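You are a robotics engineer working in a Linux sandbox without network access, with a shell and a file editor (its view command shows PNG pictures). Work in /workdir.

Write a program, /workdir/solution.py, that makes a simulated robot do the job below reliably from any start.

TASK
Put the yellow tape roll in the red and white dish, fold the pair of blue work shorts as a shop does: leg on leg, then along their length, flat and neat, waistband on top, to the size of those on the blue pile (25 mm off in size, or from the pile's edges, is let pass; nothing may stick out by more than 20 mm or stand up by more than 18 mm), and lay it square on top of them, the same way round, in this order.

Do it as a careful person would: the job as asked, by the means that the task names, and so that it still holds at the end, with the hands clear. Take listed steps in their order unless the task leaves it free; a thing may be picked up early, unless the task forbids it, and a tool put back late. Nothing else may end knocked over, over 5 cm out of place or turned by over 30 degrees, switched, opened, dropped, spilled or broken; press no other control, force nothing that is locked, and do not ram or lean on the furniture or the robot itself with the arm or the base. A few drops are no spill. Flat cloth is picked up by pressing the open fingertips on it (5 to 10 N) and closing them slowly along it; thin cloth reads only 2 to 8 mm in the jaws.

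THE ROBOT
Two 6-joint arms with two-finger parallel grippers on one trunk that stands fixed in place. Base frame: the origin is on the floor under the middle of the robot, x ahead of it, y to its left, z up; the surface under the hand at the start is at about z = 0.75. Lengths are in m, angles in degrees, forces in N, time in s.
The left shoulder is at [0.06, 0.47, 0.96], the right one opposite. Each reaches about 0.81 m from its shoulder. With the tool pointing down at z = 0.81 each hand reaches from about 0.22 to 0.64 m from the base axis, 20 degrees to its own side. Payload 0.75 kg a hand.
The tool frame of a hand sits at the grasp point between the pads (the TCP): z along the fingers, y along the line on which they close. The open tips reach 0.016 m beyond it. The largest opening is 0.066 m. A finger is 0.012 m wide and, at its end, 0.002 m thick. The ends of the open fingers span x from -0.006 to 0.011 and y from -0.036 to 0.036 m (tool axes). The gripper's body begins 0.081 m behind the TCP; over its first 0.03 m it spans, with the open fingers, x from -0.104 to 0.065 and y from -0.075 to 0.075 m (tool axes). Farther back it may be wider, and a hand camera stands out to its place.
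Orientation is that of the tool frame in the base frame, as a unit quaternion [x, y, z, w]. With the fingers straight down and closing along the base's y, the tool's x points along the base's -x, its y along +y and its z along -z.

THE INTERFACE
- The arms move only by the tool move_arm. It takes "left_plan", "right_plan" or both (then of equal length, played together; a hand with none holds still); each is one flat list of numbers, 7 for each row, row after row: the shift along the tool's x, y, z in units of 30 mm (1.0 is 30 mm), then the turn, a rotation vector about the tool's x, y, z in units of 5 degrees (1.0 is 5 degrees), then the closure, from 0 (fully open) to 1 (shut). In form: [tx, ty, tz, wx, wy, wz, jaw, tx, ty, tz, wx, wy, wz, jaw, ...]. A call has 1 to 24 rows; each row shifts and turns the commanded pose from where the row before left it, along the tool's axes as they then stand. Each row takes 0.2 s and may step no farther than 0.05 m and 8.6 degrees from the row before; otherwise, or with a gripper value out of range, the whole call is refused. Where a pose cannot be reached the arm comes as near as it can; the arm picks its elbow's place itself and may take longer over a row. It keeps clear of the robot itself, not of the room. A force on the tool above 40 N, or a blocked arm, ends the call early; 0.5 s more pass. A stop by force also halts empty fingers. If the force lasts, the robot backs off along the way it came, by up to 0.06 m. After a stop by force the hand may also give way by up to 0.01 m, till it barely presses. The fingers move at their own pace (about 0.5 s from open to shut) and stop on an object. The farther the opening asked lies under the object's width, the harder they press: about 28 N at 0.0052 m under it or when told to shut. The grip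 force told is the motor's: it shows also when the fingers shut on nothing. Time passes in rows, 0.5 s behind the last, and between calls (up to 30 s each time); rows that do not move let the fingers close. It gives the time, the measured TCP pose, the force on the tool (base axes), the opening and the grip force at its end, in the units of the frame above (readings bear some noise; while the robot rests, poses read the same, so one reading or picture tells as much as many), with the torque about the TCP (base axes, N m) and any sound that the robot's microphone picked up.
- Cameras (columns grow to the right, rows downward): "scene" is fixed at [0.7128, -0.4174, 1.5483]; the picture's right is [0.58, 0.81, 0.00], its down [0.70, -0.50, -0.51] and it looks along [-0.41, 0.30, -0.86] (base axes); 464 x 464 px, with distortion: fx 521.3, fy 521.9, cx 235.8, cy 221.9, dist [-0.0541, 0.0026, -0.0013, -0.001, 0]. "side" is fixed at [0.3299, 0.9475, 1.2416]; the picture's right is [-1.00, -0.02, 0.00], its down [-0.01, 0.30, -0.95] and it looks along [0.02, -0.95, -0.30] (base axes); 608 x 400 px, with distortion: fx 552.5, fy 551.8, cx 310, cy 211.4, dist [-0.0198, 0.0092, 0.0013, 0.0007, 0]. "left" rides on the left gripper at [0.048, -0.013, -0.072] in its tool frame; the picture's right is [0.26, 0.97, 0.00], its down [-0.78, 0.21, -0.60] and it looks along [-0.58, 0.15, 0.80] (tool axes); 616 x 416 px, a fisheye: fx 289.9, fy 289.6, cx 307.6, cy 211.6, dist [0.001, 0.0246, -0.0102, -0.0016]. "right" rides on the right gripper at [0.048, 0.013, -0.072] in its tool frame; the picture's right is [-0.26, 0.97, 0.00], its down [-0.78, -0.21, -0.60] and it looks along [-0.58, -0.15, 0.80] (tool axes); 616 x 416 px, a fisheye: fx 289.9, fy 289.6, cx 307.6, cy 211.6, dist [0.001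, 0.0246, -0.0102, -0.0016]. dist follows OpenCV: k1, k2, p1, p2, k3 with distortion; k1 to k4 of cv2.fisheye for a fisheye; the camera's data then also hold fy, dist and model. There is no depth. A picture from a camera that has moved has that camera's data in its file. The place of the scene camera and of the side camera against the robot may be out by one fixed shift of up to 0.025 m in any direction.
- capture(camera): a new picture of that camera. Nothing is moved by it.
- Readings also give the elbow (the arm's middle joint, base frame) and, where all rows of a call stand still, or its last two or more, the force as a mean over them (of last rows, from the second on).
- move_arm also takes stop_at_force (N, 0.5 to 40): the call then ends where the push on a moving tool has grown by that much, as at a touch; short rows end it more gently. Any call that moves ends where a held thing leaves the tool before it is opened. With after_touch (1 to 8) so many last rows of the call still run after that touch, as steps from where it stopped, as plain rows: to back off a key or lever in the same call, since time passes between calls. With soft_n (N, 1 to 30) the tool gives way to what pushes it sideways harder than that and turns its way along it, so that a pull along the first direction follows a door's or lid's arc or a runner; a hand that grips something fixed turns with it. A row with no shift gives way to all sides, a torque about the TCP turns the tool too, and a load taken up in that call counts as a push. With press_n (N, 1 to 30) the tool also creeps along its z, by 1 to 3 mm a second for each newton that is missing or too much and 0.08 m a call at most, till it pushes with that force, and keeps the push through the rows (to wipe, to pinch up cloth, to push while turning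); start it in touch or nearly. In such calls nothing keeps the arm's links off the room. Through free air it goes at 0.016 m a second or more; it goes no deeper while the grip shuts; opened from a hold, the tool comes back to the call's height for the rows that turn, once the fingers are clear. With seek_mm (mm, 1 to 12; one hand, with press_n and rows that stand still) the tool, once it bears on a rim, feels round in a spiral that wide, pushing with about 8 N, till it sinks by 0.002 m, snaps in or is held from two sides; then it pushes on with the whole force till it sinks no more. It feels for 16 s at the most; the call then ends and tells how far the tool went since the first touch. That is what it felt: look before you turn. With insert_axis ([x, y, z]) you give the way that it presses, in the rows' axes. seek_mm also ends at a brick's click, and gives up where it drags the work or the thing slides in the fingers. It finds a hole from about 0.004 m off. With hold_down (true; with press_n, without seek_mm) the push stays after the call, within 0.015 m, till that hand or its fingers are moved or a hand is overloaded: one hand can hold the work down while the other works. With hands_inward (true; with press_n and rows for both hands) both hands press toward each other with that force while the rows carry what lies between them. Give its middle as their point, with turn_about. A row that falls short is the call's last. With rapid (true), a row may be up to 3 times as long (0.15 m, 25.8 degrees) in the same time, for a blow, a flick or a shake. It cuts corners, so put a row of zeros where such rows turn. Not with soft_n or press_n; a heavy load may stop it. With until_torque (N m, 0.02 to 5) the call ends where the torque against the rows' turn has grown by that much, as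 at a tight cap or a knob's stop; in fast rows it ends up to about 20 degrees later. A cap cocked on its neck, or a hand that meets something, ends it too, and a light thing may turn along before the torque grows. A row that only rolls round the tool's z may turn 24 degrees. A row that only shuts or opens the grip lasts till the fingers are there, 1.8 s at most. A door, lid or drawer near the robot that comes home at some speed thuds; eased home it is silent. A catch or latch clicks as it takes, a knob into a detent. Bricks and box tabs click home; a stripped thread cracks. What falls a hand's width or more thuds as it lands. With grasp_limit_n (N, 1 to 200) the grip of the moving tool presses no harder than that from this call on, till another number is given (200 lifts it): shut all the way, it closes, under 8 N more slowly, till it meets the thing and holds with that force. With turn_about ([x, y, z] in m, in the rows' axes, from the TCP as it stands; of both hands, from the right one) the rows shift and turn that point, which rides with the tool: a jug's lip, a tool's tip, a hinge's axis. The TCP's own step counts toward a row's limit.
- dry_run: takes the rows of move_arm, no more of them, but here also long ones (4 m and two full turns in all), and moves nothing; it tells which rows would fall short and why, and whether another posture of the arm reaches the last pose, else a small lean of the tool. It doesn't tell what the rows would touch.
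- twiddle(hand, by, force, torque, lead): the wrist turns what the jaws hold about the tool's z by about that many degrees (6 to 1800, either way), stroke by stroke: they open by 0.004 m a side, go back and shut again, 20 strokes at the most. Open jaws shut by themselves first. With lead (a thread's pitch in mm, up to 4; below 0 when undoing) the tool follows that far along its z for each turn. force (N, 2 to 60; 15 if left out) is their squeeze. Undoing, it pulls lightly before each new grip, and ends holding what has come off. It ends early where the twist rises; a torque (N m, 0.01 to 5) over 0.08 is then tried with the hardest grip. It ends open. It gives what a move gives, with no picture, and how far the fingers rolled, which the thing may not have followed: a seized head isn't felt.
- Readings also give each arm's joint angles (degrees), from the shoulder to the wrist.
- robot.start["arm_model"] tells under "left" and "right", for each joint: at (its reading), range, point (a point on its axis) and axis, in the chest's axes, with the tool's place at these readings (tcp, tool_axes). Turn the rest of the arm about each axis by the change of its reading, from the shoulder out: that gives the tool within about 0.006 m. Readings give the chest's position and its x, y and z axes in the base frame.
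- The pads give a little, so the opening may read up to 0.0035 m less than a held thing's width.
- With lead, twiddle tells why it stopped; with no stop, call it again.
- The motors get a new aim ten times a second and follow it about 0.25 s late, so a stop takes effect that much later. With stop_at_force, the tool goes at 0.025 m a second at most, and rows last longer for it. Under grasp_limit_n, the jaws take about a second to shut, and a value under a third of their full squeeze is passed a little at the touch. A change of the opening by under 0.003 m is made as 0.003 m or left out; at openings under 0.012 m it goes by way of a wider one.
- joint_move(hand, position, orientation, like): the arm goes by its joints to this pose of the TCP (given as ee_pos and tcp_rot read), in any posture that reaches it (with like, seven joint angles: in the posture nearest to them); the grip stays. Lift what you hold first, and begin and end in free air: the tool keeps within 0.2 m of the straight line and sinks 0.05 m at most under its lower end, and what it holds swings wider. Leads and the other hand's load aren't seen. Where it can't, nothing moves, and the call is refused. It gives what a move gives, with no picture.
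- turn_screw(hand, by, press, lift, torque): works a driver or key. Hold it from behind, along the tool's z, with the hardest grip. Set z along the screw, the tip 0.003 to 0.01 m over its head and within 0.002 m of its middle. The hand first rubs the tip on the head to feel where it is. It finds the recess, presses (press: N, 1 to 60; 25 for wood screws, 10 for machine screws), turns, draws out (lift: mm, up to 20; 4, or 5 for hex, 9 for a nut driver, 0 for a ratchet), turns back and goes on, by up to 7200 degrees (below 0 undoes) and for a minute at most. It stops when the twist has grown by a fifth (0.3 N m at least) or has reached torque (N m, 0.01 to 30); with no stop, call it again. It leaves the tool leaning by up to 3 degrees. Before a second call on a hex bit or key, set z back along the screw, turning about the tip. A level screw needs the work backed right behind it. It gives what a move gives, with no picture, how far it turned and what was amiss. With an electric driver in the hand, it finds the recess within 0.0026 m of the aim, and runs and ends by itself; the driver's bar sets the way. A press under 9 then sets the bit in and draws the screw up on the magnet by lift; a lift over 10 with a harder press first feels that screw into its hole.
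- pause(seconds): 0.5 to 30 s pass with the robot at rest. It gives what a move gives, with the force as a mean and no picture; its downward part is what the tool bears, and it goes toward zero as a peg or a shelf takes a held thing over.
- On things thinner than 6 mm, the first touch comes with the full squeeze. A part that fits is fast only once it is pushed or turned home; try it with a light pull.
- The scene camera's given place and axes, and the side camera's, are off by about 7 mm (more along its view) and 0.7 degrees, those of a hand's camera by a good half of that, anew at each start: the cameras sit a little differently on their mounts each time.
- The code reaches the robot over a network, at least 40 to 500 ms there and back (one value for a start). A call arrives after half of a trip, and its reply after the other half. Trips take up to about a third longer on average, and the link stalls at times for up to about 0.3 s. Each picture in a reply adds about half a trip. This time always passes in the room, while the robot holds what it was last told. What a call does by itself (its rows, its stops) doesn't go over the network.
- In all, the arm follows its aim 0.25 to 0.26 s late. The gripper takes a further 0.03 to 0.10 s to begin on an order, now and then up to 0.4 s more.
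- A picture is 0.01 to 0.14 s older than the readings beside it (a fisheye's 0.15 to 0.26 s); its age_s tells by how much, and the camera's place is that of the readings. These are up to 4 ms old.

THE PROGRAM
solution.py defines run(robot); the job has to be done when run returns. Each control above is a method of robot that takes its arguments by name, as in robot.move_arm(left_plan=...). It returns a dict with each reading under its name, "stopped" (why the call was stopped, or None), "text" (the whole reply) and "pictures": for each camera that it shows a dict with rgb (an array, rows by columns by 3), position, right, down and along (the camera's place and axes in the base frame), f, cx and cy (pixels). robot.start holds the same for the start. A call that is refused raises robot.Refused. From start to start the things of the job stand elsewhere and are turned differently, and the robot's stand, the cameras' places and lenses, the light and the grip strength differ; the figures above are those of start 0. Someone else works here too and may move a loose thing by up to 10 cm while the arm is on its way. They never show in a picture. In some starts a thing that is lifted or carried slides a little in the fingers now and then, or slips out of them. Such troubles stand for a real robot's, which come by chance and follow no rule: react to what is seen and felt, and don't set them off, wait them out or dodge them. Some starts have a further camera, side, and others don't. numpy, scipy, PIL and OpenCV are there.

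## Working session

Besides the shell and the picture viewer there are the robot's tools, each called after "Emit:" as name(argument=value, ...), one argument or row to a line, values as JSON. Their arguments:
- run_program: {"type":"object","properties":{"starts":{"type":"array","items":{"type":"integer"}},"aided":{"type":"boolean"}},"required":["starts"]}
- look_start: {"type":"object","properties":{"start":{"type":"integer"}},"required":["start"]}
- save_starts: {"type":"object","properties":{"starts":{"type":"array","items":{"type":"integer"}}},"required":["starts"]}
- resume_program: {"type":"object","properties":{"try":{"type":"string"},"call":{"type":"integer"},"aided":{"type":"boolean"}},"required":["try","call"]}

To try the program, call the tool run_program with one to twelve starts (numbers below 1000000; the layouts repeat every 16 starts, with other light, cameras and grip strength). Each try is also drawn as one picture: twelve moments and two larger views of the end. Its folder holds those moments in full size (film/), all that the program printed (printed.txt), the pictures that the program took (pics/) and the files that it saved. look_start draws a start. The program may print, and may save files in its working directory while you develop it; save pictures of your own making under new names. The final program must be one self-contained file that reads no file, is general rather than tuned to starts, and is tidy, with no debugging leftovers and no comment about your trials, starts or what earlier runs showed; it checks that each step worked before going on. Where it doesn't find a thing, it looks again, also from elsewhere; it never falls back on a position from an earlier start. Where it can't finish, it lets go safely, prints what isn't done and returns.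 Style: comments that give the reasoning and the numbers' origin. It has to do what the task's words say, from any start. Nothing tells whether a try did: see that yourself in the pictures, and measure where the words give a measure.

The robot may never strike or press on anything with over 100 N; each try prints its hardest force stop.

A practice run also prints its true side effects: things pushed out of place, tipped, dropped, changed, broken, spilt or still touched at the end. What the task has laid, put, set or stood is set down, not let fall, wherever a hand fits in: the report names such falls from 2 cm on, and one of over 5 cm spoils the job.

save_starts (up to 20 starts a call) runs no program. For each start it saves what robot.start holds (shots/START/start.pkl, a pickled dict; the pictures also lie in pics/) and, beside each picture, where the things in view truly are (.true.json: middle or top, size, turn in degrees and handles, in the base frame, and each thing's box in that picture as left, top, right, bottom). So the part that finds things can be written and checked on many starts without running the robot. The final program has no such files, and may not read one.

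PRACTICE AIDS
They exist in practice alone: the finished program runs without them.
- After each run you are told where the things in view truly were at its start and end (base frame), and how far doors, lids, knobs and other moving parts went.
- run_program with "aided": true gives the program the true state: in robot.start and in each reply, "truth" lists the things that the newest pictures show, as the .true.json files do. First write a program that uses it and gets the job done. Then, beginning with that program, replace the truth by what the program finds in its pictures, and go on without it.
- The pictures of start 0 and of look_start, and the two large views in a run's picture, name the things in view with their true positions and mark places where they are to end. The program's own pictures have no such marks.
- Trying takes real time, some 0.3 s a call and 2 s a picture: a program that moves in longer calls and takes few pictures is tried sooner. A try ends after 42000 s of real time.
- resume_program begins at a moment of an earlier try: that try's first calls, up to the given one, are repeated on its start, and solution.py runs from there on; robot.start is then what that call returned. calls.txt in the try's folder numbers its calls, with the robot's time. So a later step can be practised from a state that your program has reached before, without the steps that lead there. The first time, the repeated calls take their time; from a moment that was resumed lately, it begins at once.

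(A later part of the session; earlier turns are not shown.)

```bash
cd /workdir; cat src/b_vision.py
```

```text
# ---------------------------------------------------------------- pictures

# A hull round one finger in the tool's axes, with y counted outward from its pad.
FINGER = np.array([(-0.006, 0, TIP), (0.011, 0, TIP), (-0.006, 0.003, TIP), (0.011, 0.003, TIP),
                   (0.022, 0, -0.05), (-0.028, 0, -0.055), (-0.028, 0.025, -0.05),
                   (0.022, 0.028, -0.035), (0.03, 0.032, -0.075), (-0.028, 0, -0.081)])


class View:
    """One picture. The camera truly stands turned about `pivot` and shifted from where it is told.

    `error` holds that turn (a rotation vector in the base's axes) and the shift, `doubt` the
    standard deviation of each of the six numbers.
    """

    def __init__(self, camera, picture, error, doubt, hand_pose=None, opening=OPEN):
        self.camera = camera
        self.told = np.array(picture['position'], float)
        self.axes = np.array([picture['right'], picture['down'], picture['along']], float)
        self.lens = np.array([[picture['f'], 0, picture['cx']],
                              [0, picture.get('fy', picture['f']), picture['cy']], [0, 0, 1]], float)
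        self.fisheye = picture.get('model') == 'fisheye'
        self.distortion = np.array(picture.get('dist', np.zeros(5)), float)
        self.pivot = self.told if hand_pose is None else hand_pose[0]
        self.error = np.array(error, float)
        self.doubt = np.array(doubt, float)
        self.rgb = cv2.GaussianBlur(np.asarray(picture['rgb'], np.float32), (0, 0), 0.8)
        self.clear = np.ones(self.rgb.shape[:2], np.uint8)
        if hand_pose is not None:
            self.hide_fingers(hand_pose, opening)
        red, green, blue = np.moveaxis(self.rgb, 2, 0)
        # Ratios don't change with the light: the cloth has about +0.15, the wood -0.15 to -0.35
        # and the grey robot about 0. Only the tape has far more green than its red and blue.
        self.blueness = (blue - red) / (blue + red + 12)
        self.yellowness = (2 * green - red - blue) / (red + 10)
        self.cloth = (self.blueness > 0.06) & (blue - red > 7) & (green > red) & (green < 1.05 * blue)

    def hide_fingers(self, hand_pose, opening):
        position, axes = hand_pose
        hidden = np.zeros_like(self.clear)
        share = np.linspace(0, 1, 9)[:, None, None, None]   # the fisheye bends the hull's edges
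        for side in (-1, 1):
            hull = (FINGER + [0, opening / 2, 0]) * [1, side, 1]
            points = (hull[:, None] * share + hull[None] * (1 - share)).reshape(-1, 3)
            pixels = self.pixels(position + points @ axes.T - self.told)
            cv2.fillConvexPoly(hidden, cv2.convexHull(pixels.astype(np.int32)), 1)
        rows, columns = np.indices(hidden.shape)
        in_circle = np.hypot(columns - self.lens[0, 2], rows - self.lens[1, 2]) < 1.03 * self.lens[0, 0]
        self.clear = ((cv2.dilate(hidden, np.ones((17, 17), np.uint8)) == 0) & in_circle).astype(np.uint8)

    def pixels(self, directions):
        """Where directions, in the base's axes as they are told, fall in the picture."""
        x, y, z = np.moveaxis(directions @ self.axes.T, -1, 0)
        k = self.distortion
        if self.fisheye:
            radius = np.hypot(x, y) + 1e-12
            angle = np.minimum(np.arctan2(radius, z), 1.5)
            scale = angle * np.polyval([k[3], k[2], k[1], k[0], 1], angle ** 2) / radius
            x, y = x * scale, y * scale
        else:
            x, y = x / np.maximum(z, 1e-3), y / np.maximum(z, 1e-3)
            r2 = np.minimum(x * x + y * y, 2)
            scale = np.polyval([k[4], k[1], k[0], 1], r2)
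            x, y = (x * scale + 2 * k[2] * x * y + k[3] * (r2 + 2 * x * x),
                    y * scale + k[2] * (r2 + 2 * y * y) + 2 * k[3] * x * y)
        return np.stack([x, y], -1) * np.diag(self.lens)[:2] + self.lens[:2, 2]

    def directions(self, pixels):
        undistort = cv2.fisheye.undistortPoints if self.fisheye else cv2.undistortPoints
        flat = undistort(np.asarray(pixels, float).reshape(-1, 1, 2), self.lens, self.distortion).reshape(-1, 2)
        rays = np.c_[flat, np.ones(len(flat))] @ self.axes
        return rays / np.linalg.norm(rays, axis=1)[:, None]

    def place(self, error):
        turn = rotation(error[:3])
        return self.pivot + turn @ (self.told - self.pivot) + error[3:], turn

    def on_plane(self, directions, height, error):
        centre, turn = self.place(error)
        rays = directions @ turn.T
        return centre[:2] + rays[:, :2] * ((height - centre[2]) / np.minimum(rays[:, 2], -0.05))[:, None]

    def sample(self, image, pixels):
        """Values of an image at pixels (any shape of at least two axes); 0 outside the picture."""
        pixels = np.asarray(pixels, np.float32)
        grid = pixels if pixels.ndim == 3 else pixels[:, None]
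        values = cv2.remap(image.astype(np.float32), grid[..., 0], grid[..., 1], cv2.INTER_LINEAR)
        return values if pixels.ndim == 3 else values[:, 0]

    def from_above(self, image, xs, ys, height):
        """An image laid on a level plane (rows along x, columns along y), and where it is seen."""
        centre, turn = self.place(self.error)
        x, y = np.meshgrid(xs, ys, indexing='ij')
        pixels = self.pixels((np.stack([x, y, np.full_like(x, height)], -1) - centre) @ turn)
        return self.sample(image, pixels), self.sample(self.clear, pixels) > 0.99

    def edges(self):
        """Directions to where cloth borders on wood, and to points just inside those."""
        mask = cv2.morphologyEx(self.cloth.astype(np.uint8), cv2.MORPH_OPEN, np.ones((3, 3), np.uint8))
        contours, _ = cv2.findContours(mask, cv2.RETR_LIST, cv2.CHAIN_APPROX_NONE)
        border = [contour[::3, 0] for contour in contours if len(contour) > 60]
        if not border:
            return np.zeros((0, 3)), np.zeros((0, 3))
        border = np.concatenate(border).astype(np.float32)
        soft = cv2.GaussianBlur(mask.astype(np.float32), (0, 0), 2.5)
        out = -np.c_[self.sample(cv2.Sobel(soft, -1, 1, 0), border), self.sample(cv2.Sobel(soft, -1, 0, 1), border)]
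        out /= np.linalg.norm(out, axis=1)[:, None] + 1e-6
        # Wood is warmer and brighter in red than the cloth, even in its shadow; the arms are darker.
        red_out, red_in = (self.sample(self.rgb[..., 0], border + step * out) for step in (6, -3))
        wood = (self.sample(self.blueness, border + 6 * out) < -0.07) & (red_out > np.maximum(60, 1.05 * red_in))
        seen = np.minimum(self.sample(self.clear, border), self.sample(self.clear, border + 7 * out)) > 0.99
        edge = self.directions(border + 0.5 * out)
        # Rays flatter than 20 degrees are too coarse, and they reach the room beyond the table.
        keep = wood & seen & (edge[:, 2] < -0.34)
        return edge[keep], self.directions(border - 2 * out)[keep]


class Border:
    """The cloth's edge points of one view, for fitting a shape to them."""

    def __init__(self, view, shape):
        self.view = view
        self.rays, inside = view.edges()
        bottom, top = shape.heights
        points = view.on_plane(self.rays, bottom, view.error)
        # A step in the picture is drawn out along the line of sight; undoing that gives the normal.
        sight = points - view.place(view.error)[0][:2]
        distance = np.linalg.norm(sight, axis=1)[:, None] + 1e-9
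        step = points - view.on_plane(inside, bottom, view.error)
        step -= sight / distance * ((step * sight / distance).sum(1) * (1 - self.rays[:, 2] ** 2))[:, None]
        self.normals = step / (np.linalg.norm(step, axis=1)[:, None] + 1e-9)
        # Against the table a near side shows its foot and a far side its top.
        self.heights = np.where((self.normals * sight).sum(1) < 0, bottom, top)
        # Cloth lies within some 2 mm of its outline, and a pixel covers more from far and flat.
        self.noise = 0.002 + 0.003 * (view.told[2] - TABLE) / self.rays[:, 2] ** 2

    def points(self, error=None):
        return self.view.on_plane(self.rays, self.heights, self.view.error if error is None else error)


def search_shape(views, shape, guess, reach, swing):
    """The frame within `reach` and `swing` of the guess at which most edge points lie on the shape."""
    borders = [Border(view, shape) for view in views]
    points = np.concatenate([border.points() for border in borders])
    normals = np.concatenate([border.normals for border in borders])
    middle = shape.corners.mean(0)
    size = np.linalg.norm(shape.corners - middle, axis=1).max()
    centre = guess.to_base(middle)
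    near = np.flatnonzero(np.linalg.norm(points - centre, axis=1) < size + 1.5 * reach)
    near = near[::max(1, len(near) // 120)]
    step = reach / 5
    best_score, best = 0.0, guess
    if not len(near):
        return best
    shifts = step * np.stack(np.meshgrid(range(-5, 6), range(-5, 6)), -1).reshape(-1, 2)
    for angle in guess.angle + np.linspace(-swing, swing, 9):
        own = turned(points[near] - centre - shifts[:, None], -angle) + middle
        _, distance = shape.nearest(own.reshape(-1, 2), np.tile(turned(normals[near], -angle), (len(shifts), 1)))
        scores = np.maximum(0, 1 - distance.reshape(len(shifts), -1) / (1.5 * step)).sum(1)
        if scores.max() > best_score:
            best_score = scores.max()
            best = Frame(centre + shifts[scores.argmax()] - turned(middle, angle), angle)
    return best


def fit_shape(views, shape, guess, slack=(0.05, 20.0), first=0.03):
    """Fit the shape's frame and each view's error to the edge points; give the frame and the length seen.

    A known flat shape fixes a camera's tilt and its place against the shape, and two cameras a
    known way apart fix the heading too. `slack` is how far the frame may be from the guess, and
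    `first` how far off the outline a point may be and still count at the beginning.
    """
    borders = [Border(view, shape) for view in views]
    prior = np.concatenate([guess.origin, [guess.angle]] + [view.error for view in views])
    doubt = np.concatenate([[slack[0], slack[0], slack[1]]] + [view.doubt for view in views])
    x = prior.copy()

    def own_points(x, i):
        return Frame(x, x[2]).to_own(borders[i].points(x[3 + 6 * i:9 + 6 * i]))

    for scale in np.geomspace(first, 0.004, 16):
        matrix, vector = np.eye(len(x)), (prior - x) / doubt
        for i, border in enumerate(borders):
            points = own_points(x, i)
            side, distance = shape.nearest(points, turned(border.normals, -x[2]))
            normals = shape.normals[side]
            miss = ((points - shape.corners[side]) * normals).sum(1)
            # Neighbouring points err together, so four of them count as one.
            weight = 0.25 / border.noise ** 2 / (1 + (distance / np.maximum(scale, border.noise)) ** 2) ** 3
            slopes = np.zeros((len(points), len(x)))
            for j in [0, 1, 2, *range(3 + 6 * i, 9 + 6 * i)]:
                nudged = x.copy()
                nudged[j] += 1e-3 * doubt[j]
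                slopes[:, j] = ((own_points(nudged, i) - points) * normals).sum(1) / 1e-3
            matrix += slopes.T @ (slopes * weight[:, None])
            vector -= slopes.T @ (weight * miss)
        x += np.linalg.solve(matrix, vector) * doubt
    left_in_doubt = np.sqrt(np.diag(np.linalg.inv(matrix))) * doubt
    matched = []
    for i, (view, border) in enumerate(zip(views, borders)):
        view.error, view.doubt = x[3 + 6 * i:9 + 6 * i], left_in_doubt[3 + 6 * i:9 + 6 * i]
        points = own_points(x, i)
        matched.append(points[shape.nearest(points, turned(border.normals, -x[2]))[1] < 0.012])
    return Frame(x, x[2]), shape.coverage(np.concatenate(matched))


def find_circle(view, image, height, steps, near, reach, least):
    """The middle of a round thing within `reach` of `near`, or None.

    `steps` holds pairs of radii; the image has to be higher at the first of each than at the
    second by `least`, on most of the 24 spokes that are in sight.
    """
    cell, margin = 0.002, 40
    span = np.arange(-int(reach / cell) - margin, int(reach / cell) + margin + 1) * cell
    flat, seen = view.from_above(image, near[0] + span, near[1] + span, height)
    flat = cv2.GaussianBlur(flat, (0, 0), 0.8)

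    def shifted(array, radius, angle):
        row, column = np.round(radius * unit(angle) / cell).astype(int) + margin
        return array[row:row + len(span) - 2 * margin, column:column + len(span) - 2 * margin]

    spokes = range(0, 360, 15)
    contrast = np.array([[shifted(flat, high, a) - shifted(flat, low, a) for high, low in steps] for a in spokes])
    valid = np.array([shifted(seen, np.min(steps), a) & shifted(seen, np.max(steps), a) for a in spokes])
    count = valid.sum(0)
    agreeing = ((contrast.min(1) > least) & valid).sum(0)
    score = (np.clip(contrast, -least, 8 * least).sum(1) * valid).sum(0) / np.sqrt(np.maximum(count, 1))
    score = np.where((agreeing >= 9) & (agreeing >= 0.7 * count), score, 0)
    if score.max() <= 0:
        return None
    row, column = np.unravel_index(score.argmax(), score.shape)
    return np.array([near[0] + span[row + margin], near[1] + span[column + margin]])


def find_tape(view, near, reach, floor=TABLE):
    """A yellow ring, less yellow both inside and outside."""
    inner, outer = TAPE_RADII
    steps = [(inner + 0.004, inner - 0.004), (outer - 0.004, outer + 0.005)]
    return find_circle(view, view.yellowness, floor + TAPE_HEIGHT, steps, near, reach, 0.04)


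def find_dish(view, near, reach):
    """A white disc inside a red rim, on warm wood."""
    white = np.where(view.cloth | (view.rgb.sum(2) < 200), -0.25, view.blueness)
    return find_circle(view, white, DISH_RIM, [(DISH_RADIUS - 0.007, DISH_RADIUS + 0.004)], near, reach, 0.025)
```

```bash
cd /workdir; cat dev/lib0.py; cat dev/f4.py
```

```text
import pickle, time, os, sys
import numpy as np, cv2
from scipy.spatial.transform import Rotation as Rot, Slerp

DOWN = np.array([[-1., 0, 0], [0, 1, 0], [0, 0, -1]])
SH = {'left': np.array([0.06, 0.47, 0.96]), 'right': np.array([0.06, -0.47, 0.96])}
HANDS = ('left', 'right')
A = lambda *a: np.array(a, float)
def Rz(a): return Rot.from_euler('z', a, degrees=True).as_matrix()
def Ry(a): return Rot.from_euler('y', a, degrees=True).as_matrix()
def Rx(a): return Rot.from_euler('x', a, degrees=True).as_matrix()
def Rv(axis, a): return Rot.from_rotvec(np.array(axis, float) / np.linalg.norm(axis) * np.radians(a)).as_matrix()
def pose_of(r, h): return np.array(r[h + '_ee_pos']), Rot.from_quat(r[h + '_tcp_rot']).as_matrix()
def tool(yaw=0, lean=0, to=None):
    """fingers down, camera side (-x) toward heading yaw; tips leaning toward heading `to` (default yaw)"""
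    to = yaw if to is None else to
    return Rv([np.sin(np.radians(to)), -np.cos(np.radians(to)), 0], lean) @ Rz(yaw) @ DOWN
def heading(h, p): return np.degrees(np.arctan2(p[1] - SH[h][1], p[0] - SH[h][0]))

def dbg(*a):
    with open('dbg.txt', 'a') as f: print(*a, file=f)
def R2(a): return Rz(a)[:2, :2]
class Bot:
    def __init__(s, robot):
        s.robot = robot; s.r = robot.start; s.LOG = []
        if 'left_ee_pos' not in s.r: s.r = robot.pause(seconds=0.5)
        s.cmd = {h: pose_of(s.r, h) for h in HANDS}
        s.jaw = {h: (0.0 if s.r[h + '_gripper_width'] > 0.06 else 1.0 if s.r[h + '_gripper_width'] < 0.02 else 1 - s.r[h + '_gripper_width'] / 0.066) for h in HANDS}
        s.t0 = time.time()
    def dump(s): pickle.dump(s.LOG, open('log.pkl', 'wb'))
    def pose(s, h): return pose_of(s.r, h)
    def sync(s, h): s.cmd[h] = s.pose(h)
    def send(s, plans, **kw):
        n = len(next(iter(plans.values())))
        for i in range(0, n, 24):
            s.r = s.robot.move_arm(**{h + '_plan': [float(x) for row in p[i:i + 24] for x in row] for h, p in plans.items()}, **kw)
            s.LOG.append(('move', s.r, dict(s.cmd), kw))
            if s.r['stopped']:
                dbg('  stopped:', s.r['stopped'])
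                for h in plans: s.sync(h)
                return False
        return True
    def path(s, paths, speed=0.2, turn=35, jaw=None, **kw):
        """paths: hand -> list of (p,R) (equal lengths)"""
        plans = {h: [] for h in paths}
        for k in range(len(next(iter(paths.values())))):
            n = 1
            for h in paths:
                p0, R0 = s.cmd[h]; p1, R1 = paths[h][k]; R1 = R0 if R1 is None else R1
                n = max(n, int(np.ceil(np.linalg.norm(np.array(p1) - p0) / (speed * 0.2) - 1e-6)), int(np.ceil(np.degrees(Rot.from_matrix(R0.T @ R1).magnitude()) / (turn * 0.2) - 1e-6)))
            for h in paths:
                p0, R = s.cmd[h]; p1, R1 = paths[h][k]; R1 = R if R1 is None else R1; p1 = np.array(p1, float)
                w = Rot.from_matrix(R.T @ R1).as_rotvec() / n; dR = Rot.from_rotvec(w).as_matrix()
                if jaw is not None and h in jaw: s.jaw[h] = jaw[h]
                for _ in range(n):
                    plans[h].append(list(R.T @ (p1 - p0) / n / 0.03) + list(np.degrees(w) / 5) + [s.jaw[h]])
                    R = R @ dR
                s.cmd[h] = (p1, R1)
        return s.send(plans, **kw)
    def go(s, h, p, R=None, jaw=None, **kw):
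        return s.path({h: [(p, R)]}, jaw=None if jaw is None else {h: jaw}, **kw)
    def go2(s, pl, Rl, pr, Rr, **kw):
        return s.path({'left': [(pl, Rl)], 'right': [(pr, Rr)]}, **kw)
    def fix(s, targets):
        """add the remaining error to the command"""
        paths = {}
        for h, (p, R) in targets.items():
            pm, Rm = s.pose(h); pc, Rc = s.cmd[h]
            paths[h] = [(pc + (p - pm), (R @ Rm.T) @ Rc if R is not None else Rc)]
        s.path(paths)
    def still(s, jaws, **kw):
        """jaws: hand -> list of closures"""
        for h in jaws: s.jaw[h] = jaws[h][-1]
        return s.send({h: [[0] * 6 + [j] for j in js] for h, js in jaws.items()}, **kw)
    def press(s, hands, press=7):
        for k in range(5):
            z0 = [s.pose(h)[0][2] for h in hands]
            s.still({h: [s.jaw[h]] * (5 if k == 0 else 3) for h in hands}, press_n=press)
            if all(z - s.pose(h)[0][2] < 0.003 for z, h in zip(z0, hands)): break
        for h in hands: s.say(h, 'pressed%d' % k)
    def pinch(s, hands, press=7, n=2):
        s.press(hands, press)
        s.still({h: list(np.linspace(s.jaw[h], 1, n + 1)[1:]) for h in hands}, press_n=press)
        for h in hands: s.say(h, 'shut'); s.sync(h)
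    def say(s, h, tag=''):
        p, R = s.pose(h)
        dbg('%s t=%.1f(%d) %s p=%s dcmd=%s z=%s F=%s w=%.4f g=%.0f' % (tag, s.r['t'], time.time() - s.t0, h, p, np.round((p - s.cmd[h][0]) * 1000).astype(int), np.round(R[:, 2], 2), s.r[h + '_contact_force'], s.r[h + '_gripper_width'], s.r[h + '_grip_force']))
    def cap(s, *cams, tag=''):
        for c in cams:
            try: r = s.robot.capture(camera=c)
            except s.robot.Refused: continue
            r['state'] = {k: v for k, v in s.r.items() if k not in ('pictures', 'text')}
            s.LOG.append(('cap ' + c + ' ' + tag, r))
        s.truth(r, tag)
        return r['pictures'][c]
    def truth(s, r, tag=''):
        for o in r.get('truth', []):
            if o['name'] == 'pair of blue work shorts':
                dbg('   truth', tag, o['own_corners'], 'top', o['top_z'], 'neck', o.get('neck')); s.T = o

TAPES = [(0.468,-0.373),(0.492,-0.317),(0.426,-0.334),(0.533,-0.314),(0.529,-0.353),(0.545,-0.309),(0.515,-0.305),(0.46,-0.39),(0.447,-0.381),(0.459,-0.309),(0.472,-0.365),(0.499,-0.321),(0.495,-0.333),(0.482,-0.406),(0.553,-0.302),(0.499,-0.348)]
def layout(r):
    for o in r['truth']:
        if o['name'] == 'yellow tape roll':
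            return int(np.argmin([np.hypot(o['centre'][0] - x, o['centre'][1] - y) for x, y in TAPES]))
def lean_for(h, p, reach=0.58):
    d = np.hypot(*(np.array(p[:2]) - SH[h][:2]))
    for a in range(0, 80):
        if np.hypot(d - 0.2 * np.sin(np.radians(a)), p[2] + 0.2 * np.cos(np.radians(a)) - 0.96) <= reach: return a
    return 60
def at(h, p, yaw=0, least=0):
    return (np.array(p, float), tool(yaw, max(least, lean_for(h, p)), heading(h, p)))
def overview(b, tag='end'):
    b.path({'left': [(A(0.42, 0.3, 1.1), tool(-90, 0))], 'right': [(A(0.42, -0.33, 1.1), tool(80, 0))]}, speed=0.24, turn=40, jaw={'left': 0, 'right': 0})
    b.cap('left', 'right', 'scene', tag=tag)
PILES = [(0.358,0.531,-88),(0.389,0.516,-90),(0.372,0.513,-86),(0.395,0.512,-87),(0.386,0.521,-89),(0.364,0.53,-84),(0.373,0.54,-89),(0.353,0.547,-89),(0.421,0.521,-91),(0.362,0.539,-89),(0.463,0.52,-90),(0.454,0.536,-94)]
class Stop(Exception): pass
def U(a): return A(np.cos(np.radians(a)), np.sin(np.radians(a)))
def P3(xy, z): return A(xy[0], xy[1], z)
def ang(d): return np.degrees(np.arctan2(d[1], d[0]))
UP = A(0, 0, 1)
def lower_frame(b):
    c = np.array(b.T['own_corners']); H, W = c[1, :2], c[2, :2]
    phi = ang(W - H) - ang((0.48, 0.119))
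    O = (H + W) / 2 - R2(phi) @ A(0.24, -0.2575)
    return O, phi
def vedge(u): return np.interp(u, [0, .16, .22, .28, .34, .40, .44, .48], [.317, .30, .283, .268, .247, .217, .196, .196])
def width(b, h): return b.r[h + '_gripper_width']
def scoop(b, e, inward, a, theta, out=0.018, depth=0.028, sink=0.016, tag='scoop'):
    R = tool(a + 90, theta, a); s = 1 if (R @ A(0, 1, 0))[2] < 0 else -1
    tip = R @ A(0, s * 0.034, 0.016)
    p = P3(np.array(e) - out * U(inward), 0.75) - tip
    b.path({'left': [(p + 0.07 * UP, R), (p + 0.02 * UP, R)]}, jaw={'left': 0}, speed=0.24, turn=42)
    pm, Rm = b.pose('left'); pc = b.cmd['left'][0]
    q = P3(p[:2] + (pc - pm)[:2] * 0.7, p[2] - sink)
    b.path({'left': [(q, R)]}, speed=0.1)
    b.say('left', tag + ' touch'); b.cap('left', tag=tag + ' touch')
    b.path({'left': [(q + P3((out + depth) * U(inward), 0), R)]}, speed=0.05)
    b.say('left', tag + ' in'); b.cap('left', tag=tag + ' in')
    b.path({'left': [(b.cmd['left'][0] + (sink - 0.004) * UP, R)]}, jaw={'left': 1}); b.still({'left': [1.0]})
    b.say('left', tag + ' shut')
    return width(b, 'left') > 0.0008
def back_lean(h, p, to, yaw, most):
    for a in range(int(most), -1, -1):
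        R = tool(yaw, a, to)
        if np.linalg.norm(np.array(p) - 0.2 * R[:, 2] - SH[h]) < 0.585: return (np.array(p), R)
    return at(h, p, yaw)
def glide(b, ways, n):
    """ways: hand -> (start, end, yaw); height held by feedback in n steps"""
    off = {h: b.cmd[h][0] - b.pose(h)[0] for h in ways}
    for i in range(1, n + 1):
        T = {h: p + (q - p) * i / n for h, (p, q, y) in ways.items()}
        b.path({h: [at(h, T[h] + off[h], ways[h][2])] for h in ways}, speed=0.12)
        for h in ways:
            e = T[h] - b.pose(h)[0]; off[h][2] += 0.8 * e[2]; dbg('   glide', h, np.round(e * 1000))
def fold1(b, theta=42, a=-57, sink=0.016, W1=(0.40, 0.32), opening=0.046, speed=0.16, yend=0.06, rise=0.011, slack=0.0):
    jaw = 1 - opening / 0.066; hyaw = 50; edge = 0.005
    b.path({'left': [at('left', [0.272, 0.265, 0.82], -90), at('left', [0.272, 0.265, 0.766], -90)], 'right': [at('right', [0.3, -0.3, 0.95], 30)] * 2}, jaw={'left': 0.2, 'right': jaw}, speed=0.24, turn=42)
    b.path({'left': [at('left', [0.272, 0.265, 0.766], -90)] * 3 + [at('left', [0.275, 0.16, 0.766], -80), at('left', [0.29, yend, 0.766], -68)]}, press_n=4, speed=0.12)
    b.sync('left')
    b.path({'left': [at('left', [0.30, yend + 0.01, 0.86], -68), at('left', [0.55, 0.22, 0.88], 0)]}, jaw={'left': 0.2}, speed=0.24, turn=42)
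    b.cap('right', tag='slid')
    for attempt in range(2):
        c = np.array(b.T['own_corners'])
        if scoop(b, c[3, :2] + [-0.026, 0], -90, a, theta, sink=sink + 0.006 * attempt): break
        b.path({'left': [(b.cmd['left'][0] + [-0.01, 0.04, 0.05], None)]}, jaw={'left': 0}); b.cap('left', tag='missed')
    else: raise Stop('waist')
    b.cap('left', tag='scooped')
    c = np.array(b.T['own_corners'])
    gh = c[0, :2] + R2(25) @ ((opening / 2 + edge) * U(-65) + A(0.012, 0))
    Rh = tool(hyaw, 1.15 * lean_for('right', [*gh, 0.765], 0.59))
    b.path({'right': [(A(*gh, 0.85), Rh), (A(*gh, 0.772), Rh)]}, speed=0.24, turn=42)
    b.pinch(['right'])
    b.cap('right', tag='pinched')
    if width(b, 'right') < 0.0008: raise Stop('hem')
    m = opening + edge
    loc = {'right': A(0.012 + m * 0.42 + slack, 0.317 - m * 0.91), 'left': A(0.454, 0.196 - 0.024)}
    def flap(h, O, phi, al, k=1.0, z0=0.77):
        u, v = loc[h]
        return A(*(O + R2(phi) @ A(u, k * v * np.cos(np.radians(al)))), z0 + k * v * np.sin(np.radians(al)))
    W0 = A(0.703, 0.02); W1 = np.array(W1); d = W1 - W0; hd = ang(d)
    pl, Rl = b.cmd['left']
    paths = {'left': [(pl + [-0.005, 0, 0.03], Rl)], 'right': [at('right', [*gh, 0.86], hyaw)]}
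    for f in (0.1, 0.25, 0.5, 0.75, 1.0):
        phi = hd - 29 - 2 * np.degrees(np.arctan(np.tan(np.radians(hd - 29) / 2) * np.exp(-f * np.linalg.norm(d) / 0.42)))
        W = W0 + f * d; O = W - 0.48 * U(phi); al = a + (-75 - a) * f + phi
        paths['left'].append((flap('left', O, phi, 32), tool(al + 90, theta + (20 - theta) * f, al)))
        paths['right'].append(at('right', flap('right', O, phi, 60 + 25 * f, 0.95), hyaw + 15 * f))
    b.path(paths, speed=speed)
    b.cap('scene', tag='pivoted')
    dbg('planned', O, phi); O, phi = lower_frame(b); dbg('frame', O, phi)
    if min(width(b, h) for h in HANDS) < 0.0008: raise Stop('lost in pivot')
    paths = {h: [] for h in HANDS}
    for al, k in ((95, 0.9), (130, 0.88), (160, 0.93)):
        f = al / 180
        paths['left'].append(back_lean('left', flap('left', O, phi, al, k), phi + 90, phi, min(25, al - 90)))
        paths['right'].append(at('right', flap('right', O, phi, al, k), phi - (hyaw - 25) * (2 * f - 1)))
    T = {'left': back_lean('left', flap('left', O, phi, 180, 1, 0.79), phi + 90, phi, 25), 'right': at('right', flap('right', O, phi, 180, 1, 0.79), phi - (hyaw - 25))}
    for h in HANDS: paths[h].append(T[h])
    b.path(paths, speed=speed); b.fix(T)
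    for h in HANDS: b.say(h, 'down')
    b.cap('left', 'right', tag='down')
    b.still({'left': [0.6], 'right': [0.3]})
    out = P3(U(phi - 90), 0)
    b.path({'left': [at('left', b.cmd['left'][0] + 0.045 * out + 0.004 * UP, phi), at('left', b.cmd['left'][0] + 0.05 * out + 0.07 * UP, phi)],
            'right': [(b.cmd['right'][0] + 0.03 * UP, None), (b.cmd['right'][0] + 0.07 * UP, None)]}, speed=0.15)
    b.cap('left', 'right', 'scene', tag='released')
    O, phi = lower_frame(b)
    pt = lambda u, v, z: P3(O + R2(phi) @ A(u, -v), z)
    for i, us in enumerate(({'left': 0.31, 'right': 0.05}, {'right': 0.17})):
        hs = list(us)
        T = {h: at(h, pt(us[h], vedge(us[h]) - 0.13, 0.778), phi - 90) for h in hs}
        b.path({h: [(T[h][0] + 0.05 * UP, T[h][1]), T[h]] for h in hs}, speed=0.24, turn=42, jaw={h: 0.4 for h in hs})
        b.press(hs, 2)
        z = {h: b.pose(h)[0][2] + rise for h in hs}
        for h in hs: b.sync(h)
        b.path({h: [(b.cmd[h][0] + (rise + 0.012) * UP, None)] for h in hs})
        glide(b, {h: (P3(T[h][0], z[h]), pt(us[h], vedge(us[h]) + 0.005, z[h]), phi - 90) for h in hs}, 4)
        b.path({h: [(b.cmd[h][0] + [-0.02, 0, 0.06], None)] if (h, i) != ('left', 0) else [at(h, [0.4, 0.27, 0.95], -80)] for h in hs}, speed=0.24)
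    b.cap('left', 'scene', tag='fold1')
def fold2(b, S0=(0.30, 0.15), psi=0, opening=0.06, press=7, uf=0.202, vl=0.04, vr=0.25, top=1.04, speed=0.16, lean=6):
    O, phi = lower_frame(b); dbg('frame', O, phi)
    pt = lambda u, v, z: P3(O + R2(phi) @ A(u, -v), z)
    v = {'left': vl, 'right': vr}; jaw = 1 - opening / 0.066
    T = {h: (pt(uf, v[h], 0.782), tool(phi - 90, 9, phi + (-90 if h == 'left' else 90))) for h in HANDS}
    b.path({h: [(T[h][0] + 0.07 * UP, T[h][1]), T[h]] for h in HANDS}, speed=0.24, turn=42, jaw={h: jaw for h in HANDS}); b.fix(T)
    b.pinch(HANDS, press)
    b.cap('left', 'right', tag='pinched2')
    if min(width(b, h) for h in HANDS) < 0.0008: raise Stop('cross pinch')
    def both(S, ps, z, ln=0):
        out = {}
        for h in HANDS:
            p = P3(np.array(S) + R2(ps) @ A(0, -v[h]), z)
            R = tool(ps - 90, 9, ps + (-90 if h == 'left' else 90))
            for a in range(ln, 70):
                Ra = tool(heading(h, p), a) @ tool(heading(h, p)).T @ R
                if np.linalg.norm(p - 0.2 * Ra[:, 2] - SH[h]) < 0.582: break
            out[h] = (p, Ra)
        return out
    S0 = np.array(S0); Sa = O + R2(phi) @ A(uf, 0); Sb = S0 + 0.27 * U(psi)
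    ways = [both(Sa + 0.04 * U(phi), phi, 0.92), both(Sa + 0.09 * U(phi), phi - 5, top), both((Sa + Sb) / 2 + [0.04, 0], (phi + psi) / 2, top), both(Sb, psi, top)]
    b.path({h: [w[h] for w in ways] for h in HANDS}, speed=speed)
    for h in HANDS: b.say(h, 'hung')
    b.cap('scene', 'side', tag='hung')
    ways = [both(Sb - s * U(psi), psi, z, lean) for s, z in ((0.05, 0.99), (0.12, 0.94), (0.245, 0.815), (0.27, 0.795))]
    b.path({h: [w[h] for w in ways] for h in HANDS}, speed=speed)
    for h in HANDS: b.say(h, 'down2')
    b.cap('scene', tag='down2')
    b.still({h: [0.5] for h in HANDS})
    w = ways[-1]
    b.path({h: [(w[h][0] + P3(-0.01 * U(psi), 0.04), w[h][1]), (w[h][0] + P3(0.01 * U(psi), 0.16), w[h][1])] for h in HANDS}, speed=0.24)
    b.path({'left': [(A(0.42, 0.3, 1.0), tool(-80, 10))], 'right': [(A(0.38, -0.27, 1.0), tool(70, 10))]}, speed=0.24, turn=42, jaw={'left': 0, 'right': 0})
    b.cap('left', 'right', 'scene', tag='fold2')
def package(b):
    c = np.array(b.T['own_corners']); N = np.array(b.T['neck'])[:2]
    psi = ang(N - c[2, :2]) - 90
    return N - 0.278 * U(psi), psi
def carry(b, k, d=0.117, lift=0.10, theta=50, depth=0.055, flat=65, speed=0.12, run=1.0):
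    S, psi = package(b); dbg('package', S, psi)
    cx, cy, yaw = PILES[k]; pt_ = yaw + 90; St = A(cx, cy) + R2(pt_) @ A(-0.139, 0.1585)
    if not scoop(b, S + d * U(psi), psi - 90, psi - 90, theta, out=0.025, depth=depth, tag='pack'): raise Stop('package')
    b.cap('left', 'right', tag='held')
    g = A(d, -(depth - 0.02))
    def pose(S, ps, z, th): return (P3(S + R2(ps) @ g, z), tool(ps, th, ps - 90))
    h = lift
    back = U(pt_ - 90)
    Sm = St + 0.40 * back
    ways = [pose(S + 0.04 * U(psi + 90), psi, 0.81, theta), pose(Sm, pt_, 0.79 + h, theta)]
    b.path({'left': ways, 'right': [(A(0.38, -0.2, 1.03), tool(80, 25))] * 2}, speed=speed)
    b.cap('right', 'scene', tag='before pile')
    b.path({'left': [pose(St + 0.26 * back, pt_, 0.79 + h, theta)], 'right': [(A(0.38, -0.05, 1.05), tool(85, 40))]}, speed=speed)
    b.cap('right', tag='at step')
    b.path({'left': [pose(St + (run * h + 0.02) * back, pt_, 0.79 + h, theta)], 'right': [(A(0.38, 0.06, 1.05), tool(85, 45))]}, speed=speed)
    b.cap('right', 'left', tag='over pile')
    T = pose(St, pt_, 0.805, flat)
    b.path({'left': [pose(St + 0.02 * back, pt_, 0.812, flat), T]}, speed=speed); b.fix({'left': T})
    b.say('left', 'placed'); b.cap('right', 'left', tag='placed')
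    b.still({'left': [0.5]})
    p = b.cmd['left'][0]
    b.path({'left': [(p - P3(0.075 * back, -0.004), None)]}, speed=0.08)
    b.path({'left': [(p - P3(0.08 * back, -0.1), None), (A(cx, cy, 1.05), tool(0, 15))]}, speed=0.24, turn=42, jaw={'left': 0})
    b.cap('right', 'left', tag='end')
```

```bash
cd /workdir; cat dev/mock.py; cat dev/off.py; cat tmp/t1.py
```

```text
"""kinematic stand-in: catches exceptions, refused rows, unreachable poses and body clashes before a slow try"""
import sys, pickle, json, os, importlib.util, numpy as np
from scipy.spatial.transform import Rotation as Rot
SH = {'left': np.array([0.06, 0.47, 0.96]), 'right': np.array([0.06, -0.47, 0.96])}
def joints(h, p, R):
    w = p - 0.2 * R[:, 2] - SH[h]; d = np.linalg.norm(w); az = np.arctan2(w[1], w[0]); r = np.hypot(w[0], w[1])
    if d > 0.605: return d, None
    a = np.arccos(np.clip((0.306**2 + d * d - 0.09) / (2 * 0.306 * d), -1, 1)); el = np.arctan2(w[2], r) + a
    e = 0.306 * np.array([np.cos(el) * np.cos(az), np.cos(el) * np.sin(az), np.sin(el)])
    f = (w - e) / 0.3; side = np.array([-np.sin(az), np.cos(az), 0]); z = R[:, 2]
    pitch = np.degrees(np.arccos(np.clip(f @ z, -1, 1))); ax = np.cross(f, z); ax /= np.linalg.norm(ax) + 1e-9
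    r4 = np.degrees(np.arctan2(np.cross(side, ax) @ f, side @ ax)); r6 = np.degrees(np.arctan2(np.cross(ax, R[:, 1]) @ z, ax @ R[:, 1]))
    return d, (np.degrees(az), 90 - np.degrees(el), r4, pitch, r6)
BODY = np.array([[x, y, z] for x, ys, z in ((-0.104, 0.02, -0.081), (-0.02, 0.075, -0.081), (0.03, 0.075, -0.081), (0.065, 0.04, -0.081), (0.065, 0.04, -0.11), (0.03, 0.075, -0.11), (-0.03, 0.075, -0.11), (0.03, 0.04, -0.2), (-0.03, 0.04, -0.2)) for y in (-ys, ys)])
W = {}; SKIP = ('send', 'path', 'go', 'go2', 'fix', 'still', 'press', 'pinch')
class Refused(Exception): pass
class Mock:
    Refused = Refused
    def __init__(s, k):
        s.start = pickle.load(open(f'/workdir/shots/{k}/start.pkl', 'rb')); s.r = {a: b for a, b in s.start.items() if a not in ('pictures', 'arm_model')}
        T = {}
        for f in sorted(os.listdir(f'/workdir/shots/{k}/pics')):
            if f.endswith('true.json'):
                for o in json.load(open(f'/workdir/shots/{k}/pics/' + f))['things']: T[o['name']] = o
        s.T = list(T.values()); s.start['truth'] = s.T; s.n = 0; s.k = k
        s.P = {h: (np.array(s.r[h + '_ee_pos']), Rot.from_quat(s.r[h + '_tcp_rot']).as_matrix()) for h in SH}
    def move_arm(s, left_plan=None, right_plan=None, **kw):
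        s.n += 1; plans = {h: np.array(p).reshape(-1, 7) for h, p in (('left', left_plan), ('right', right_plan)) if p is not None}
        ns = {len(p) for p in plans.values()}; assert len(ns) == 1 and 1 <= max(ns) <= 24, ns
        warn = {}
        for i in range(max(ns)):
            for h, rows in plans.items():
                row = rows[i]; p, R = s.P[h]; k = 3 if kw.get('rapid') else 1
                assert np.linalg.norm(row[:3]) * 0.03 <= 0.05 * k and 0 <= row[6] <= 1, row
                assert np.linalg.norm(row[3:6]) * 5 <= (24 if np.abs(row[:5]).max() < 1e-9 else 8.6 * k), row
                p = p + R @ row[:3] * 0.03; R = R @ Rot.from_rotvec(np.radians(row[3:6] * 5)).as_matrix(); s.P[h] = (p, R)
                d, q = joints(h, p, R)
                if d > 0.597: warn[h + ' reach'] = max(warn.get(h + ' reach', 0), round(d, 3))
                if q and q[3] > 124: warn[h + ' pitch'] = round(q[3])
                if q and q[3] < 8: warn[h + ' singular'] = round(q[3])
                if q and abs(q[4]) > 168: warn[h + ' roll'] = round(q[4])
                B = p + BODY @ R.T
                if ((B[:, 0] < 0.185) & (B[:, 2] < 0.838)).any() or (p[0] < 0.19 and p[2] < 0.85): warn[h + ' platform'] = np.round(p, 3)
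                if (B[:, 2] < 0.765).any(): warn[h + ' table'] = np.round(p, 3)
                s.r[h + '_gripper_width'] = max(0.066 * (1 - row[6]), 0.004)
            Bs = [s.P[h][0] + BODY @ s.P[h][1].T for h in SH]
            dd = np.linalg.norm(Bs[0][:, None] - Bs[1][None], axis=2).min()
            if dd < 0.05: warn['hands'] = round(dd, 3)
            s.r['t'] += 0.2
        s.r['t'] += 0.7
        st = [f for f in __import__('traceback').extract_stack() if 'solution' in f.filename and f.name not in SKIP]
        for k, v in warn.items(): W.setdefault(('%s:%d' % (st[-1].name, st[-1].lineno), k), {})[s.k] = v
        for h in SH: s.r[h + '_ee_pos'] = np.round(s.P[h][0], 4).tolist(); s.r[h + '_tcp_rot'] = Rot.from_matrix(s.P[h][1]).as_quat().tolist()
        return dict(s.r, pictures={})
    def pause(s, seconds): s.r['t'] += seconds; return dict(s.r)
    def capture(s, camera):
        s.n += 1
        if camera not in s.start['pictures']: raise Refused()
        if os.environ.get('HOOK'): exec(open(os.environ['HOOK']).read(), {'s': s, 'np': np})
        return dict(truth=s.T, pictures={camera: s.start['pictures'][camera]}, stopped=None)
if __name__ == '__main__':
    os.makedirs('/tmp/mock', exist_ok=True); os.chdir('/tmp/mock')
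    sp = importlib.util.spec_from_file_location('solution', '/workdir/solution.py'); m = importlib.util.module_from_spec(sp); sp.loader.exec_module(m)
    for k in sys.argv[1:]:
        r = Mock(int(k)); m.run(r); print(k, round(r.r['t']), end='s; ')
    print()
    for k, v in W.items(): print(*k, 'starts', list(v), 'e.g.', str(list(v.values())[0]))
"""offline helpers: load the program's vision on logged pictures"""
import sys,pickle,glob,json,numpy as np,cv2,time
exec(open('/workdir/src/a_base.py').read()+open('/workdir/src/b_vision.py').read())
np.set_printoptions(precision=1,suppress=True,linewidth=200)
def log(run,s): return pickle.load(open(f'/workdir/runs/{int(run):03d}_start{s}/log.pkl','rb'))
def starts(run): return sorted(int(d.split('start')[1]) for d in glob.glob(f'/workdir/runs/{int(run):03d}_start*'))
def entry(L,cam,tag): return [e for e in L if e[0]==f'cap {cam} {tag}'][-1]
def view(L,cam,tag,error=np.zeros(6),sd=4.0):
    r=entry(L,cam,tag)[1]; st=r['state']
    if cam in HANDS: return View(cam,r['pictures'][cam],error,[np.radians(sd)]*3+[0.004]*3,(np.array(st[cam+'_ee_pos']),Rotation.from_quat(st[cam+'_tcp_rot']).as_matrix()),st[cam+'_gripper_width'])
    return View(cam,r['pictures'][cam],error,[np.radians(0.8)]*3+[0.015]*3)
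def truths(L,name): return [o for e in L for o in e[1].get('truth',[]) if o['name']==name]
def pile_truth(L):
    o=max(truths(L,'folded pair of blue work shorts'),key=lambda o:o['centre'][2]); a=o['yaw_deg' if 'yaw_deg' in o else [k for k in o if 'turn' in k or 'yaw' in k][0]]+90
    return Frame(np.array(o['centre'][:2])+turned([-0.139,0.1585],a),a)
exec(open('/workdir/dev/off.py').read())
im=np.full((760,1500,3),255,np.uint8)
px=lambda P,o: np.round(np.c_[(0.03-P[:,1])*2000+o,(0.32-P[:,0])*2000]).astype(int)
for o in (0,750): cv2.polylines(im,[px(FOLDED,o)],True,(0,0,255),1)
for s in starts(13):
    L=log(13,s); t=time.time()
    vs=[view(L,'left','15'),view(L,'right','0')]
    g=search_shape(vs,SHORTS,Frame((0.26,0),0),0.15,24); t1=time.time()
    f,cov=fit_shape(vs,SHORTS,g,first=0.05); t2=time.time()
    T=np.array(truths(L,'yellow tape roll')[0]['centre'][:2]); D=np.array(truths(L,'red and white dish')[0]['centre'][:2])
    tp=find_tape(vs[1],(0.45,-0.35),0.3); dp=find_dish(vs[1],(0.45,-0.35),0.3)
    sc=view(L,'scene','last'); fit_shape([sc],SHORTS,f,slack=(0.001,0.1))
    ts=find_tape(sc,(0.45,-0.35),0.3); ds=find_dish(sc,(0.45,-0.35),0.3)
    e=lambda a,b: None if a is None else (a-b)*1000
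    print(s,'guess',g.origin*1000,g.angle,'fit',(f.origin-[0.223,0.02])*1000,round(f.angle,1),'cov %.2f'%cov,'w',np.degrees(vs[0].error[:3]),np.degrees(vs[1].error[:3]),'tape',e(tp,T),e(ts,T),'dish',e(dp,D),e(ds,D),'%.2f %.2f %.2f'%(t1-t,t2-t1,time.time()-t2))
    P=pile_truth(L); F0=Frame((0.223,0.02),0)
    for tag,cam,o in (('0','left',0),('1','left',0),('2','left',0),('3','left',0),('4','left',0),('14','right',750),('5','right',750)):
        v=view(L,cam,tag,vs[cam=='right'].error*[1,1,1,0,0,0],0.7 if cam=='left' else 1.5)
        if tag not in '2': fit_shape([v],SHORTS,F0,slack=(0.0005,0.05),first=0.015)
        for p in px(P.to_own(Border(v,PILE).points()),o):
            if o<=p[0]<o+750: cv2.circle(im,tuple(p),1,{'0':(255,0,0),'1':(0,150,0),'2':(0,150,200),'3':(200,0,200),'4':(0,0,0),'14':(255,0,0),'5':(0,150,0)}[tag],-1)
print(truths(L,'folded pair of blue work shorts')[0])
cv2.imwrite('tmp/a.png',im)
```

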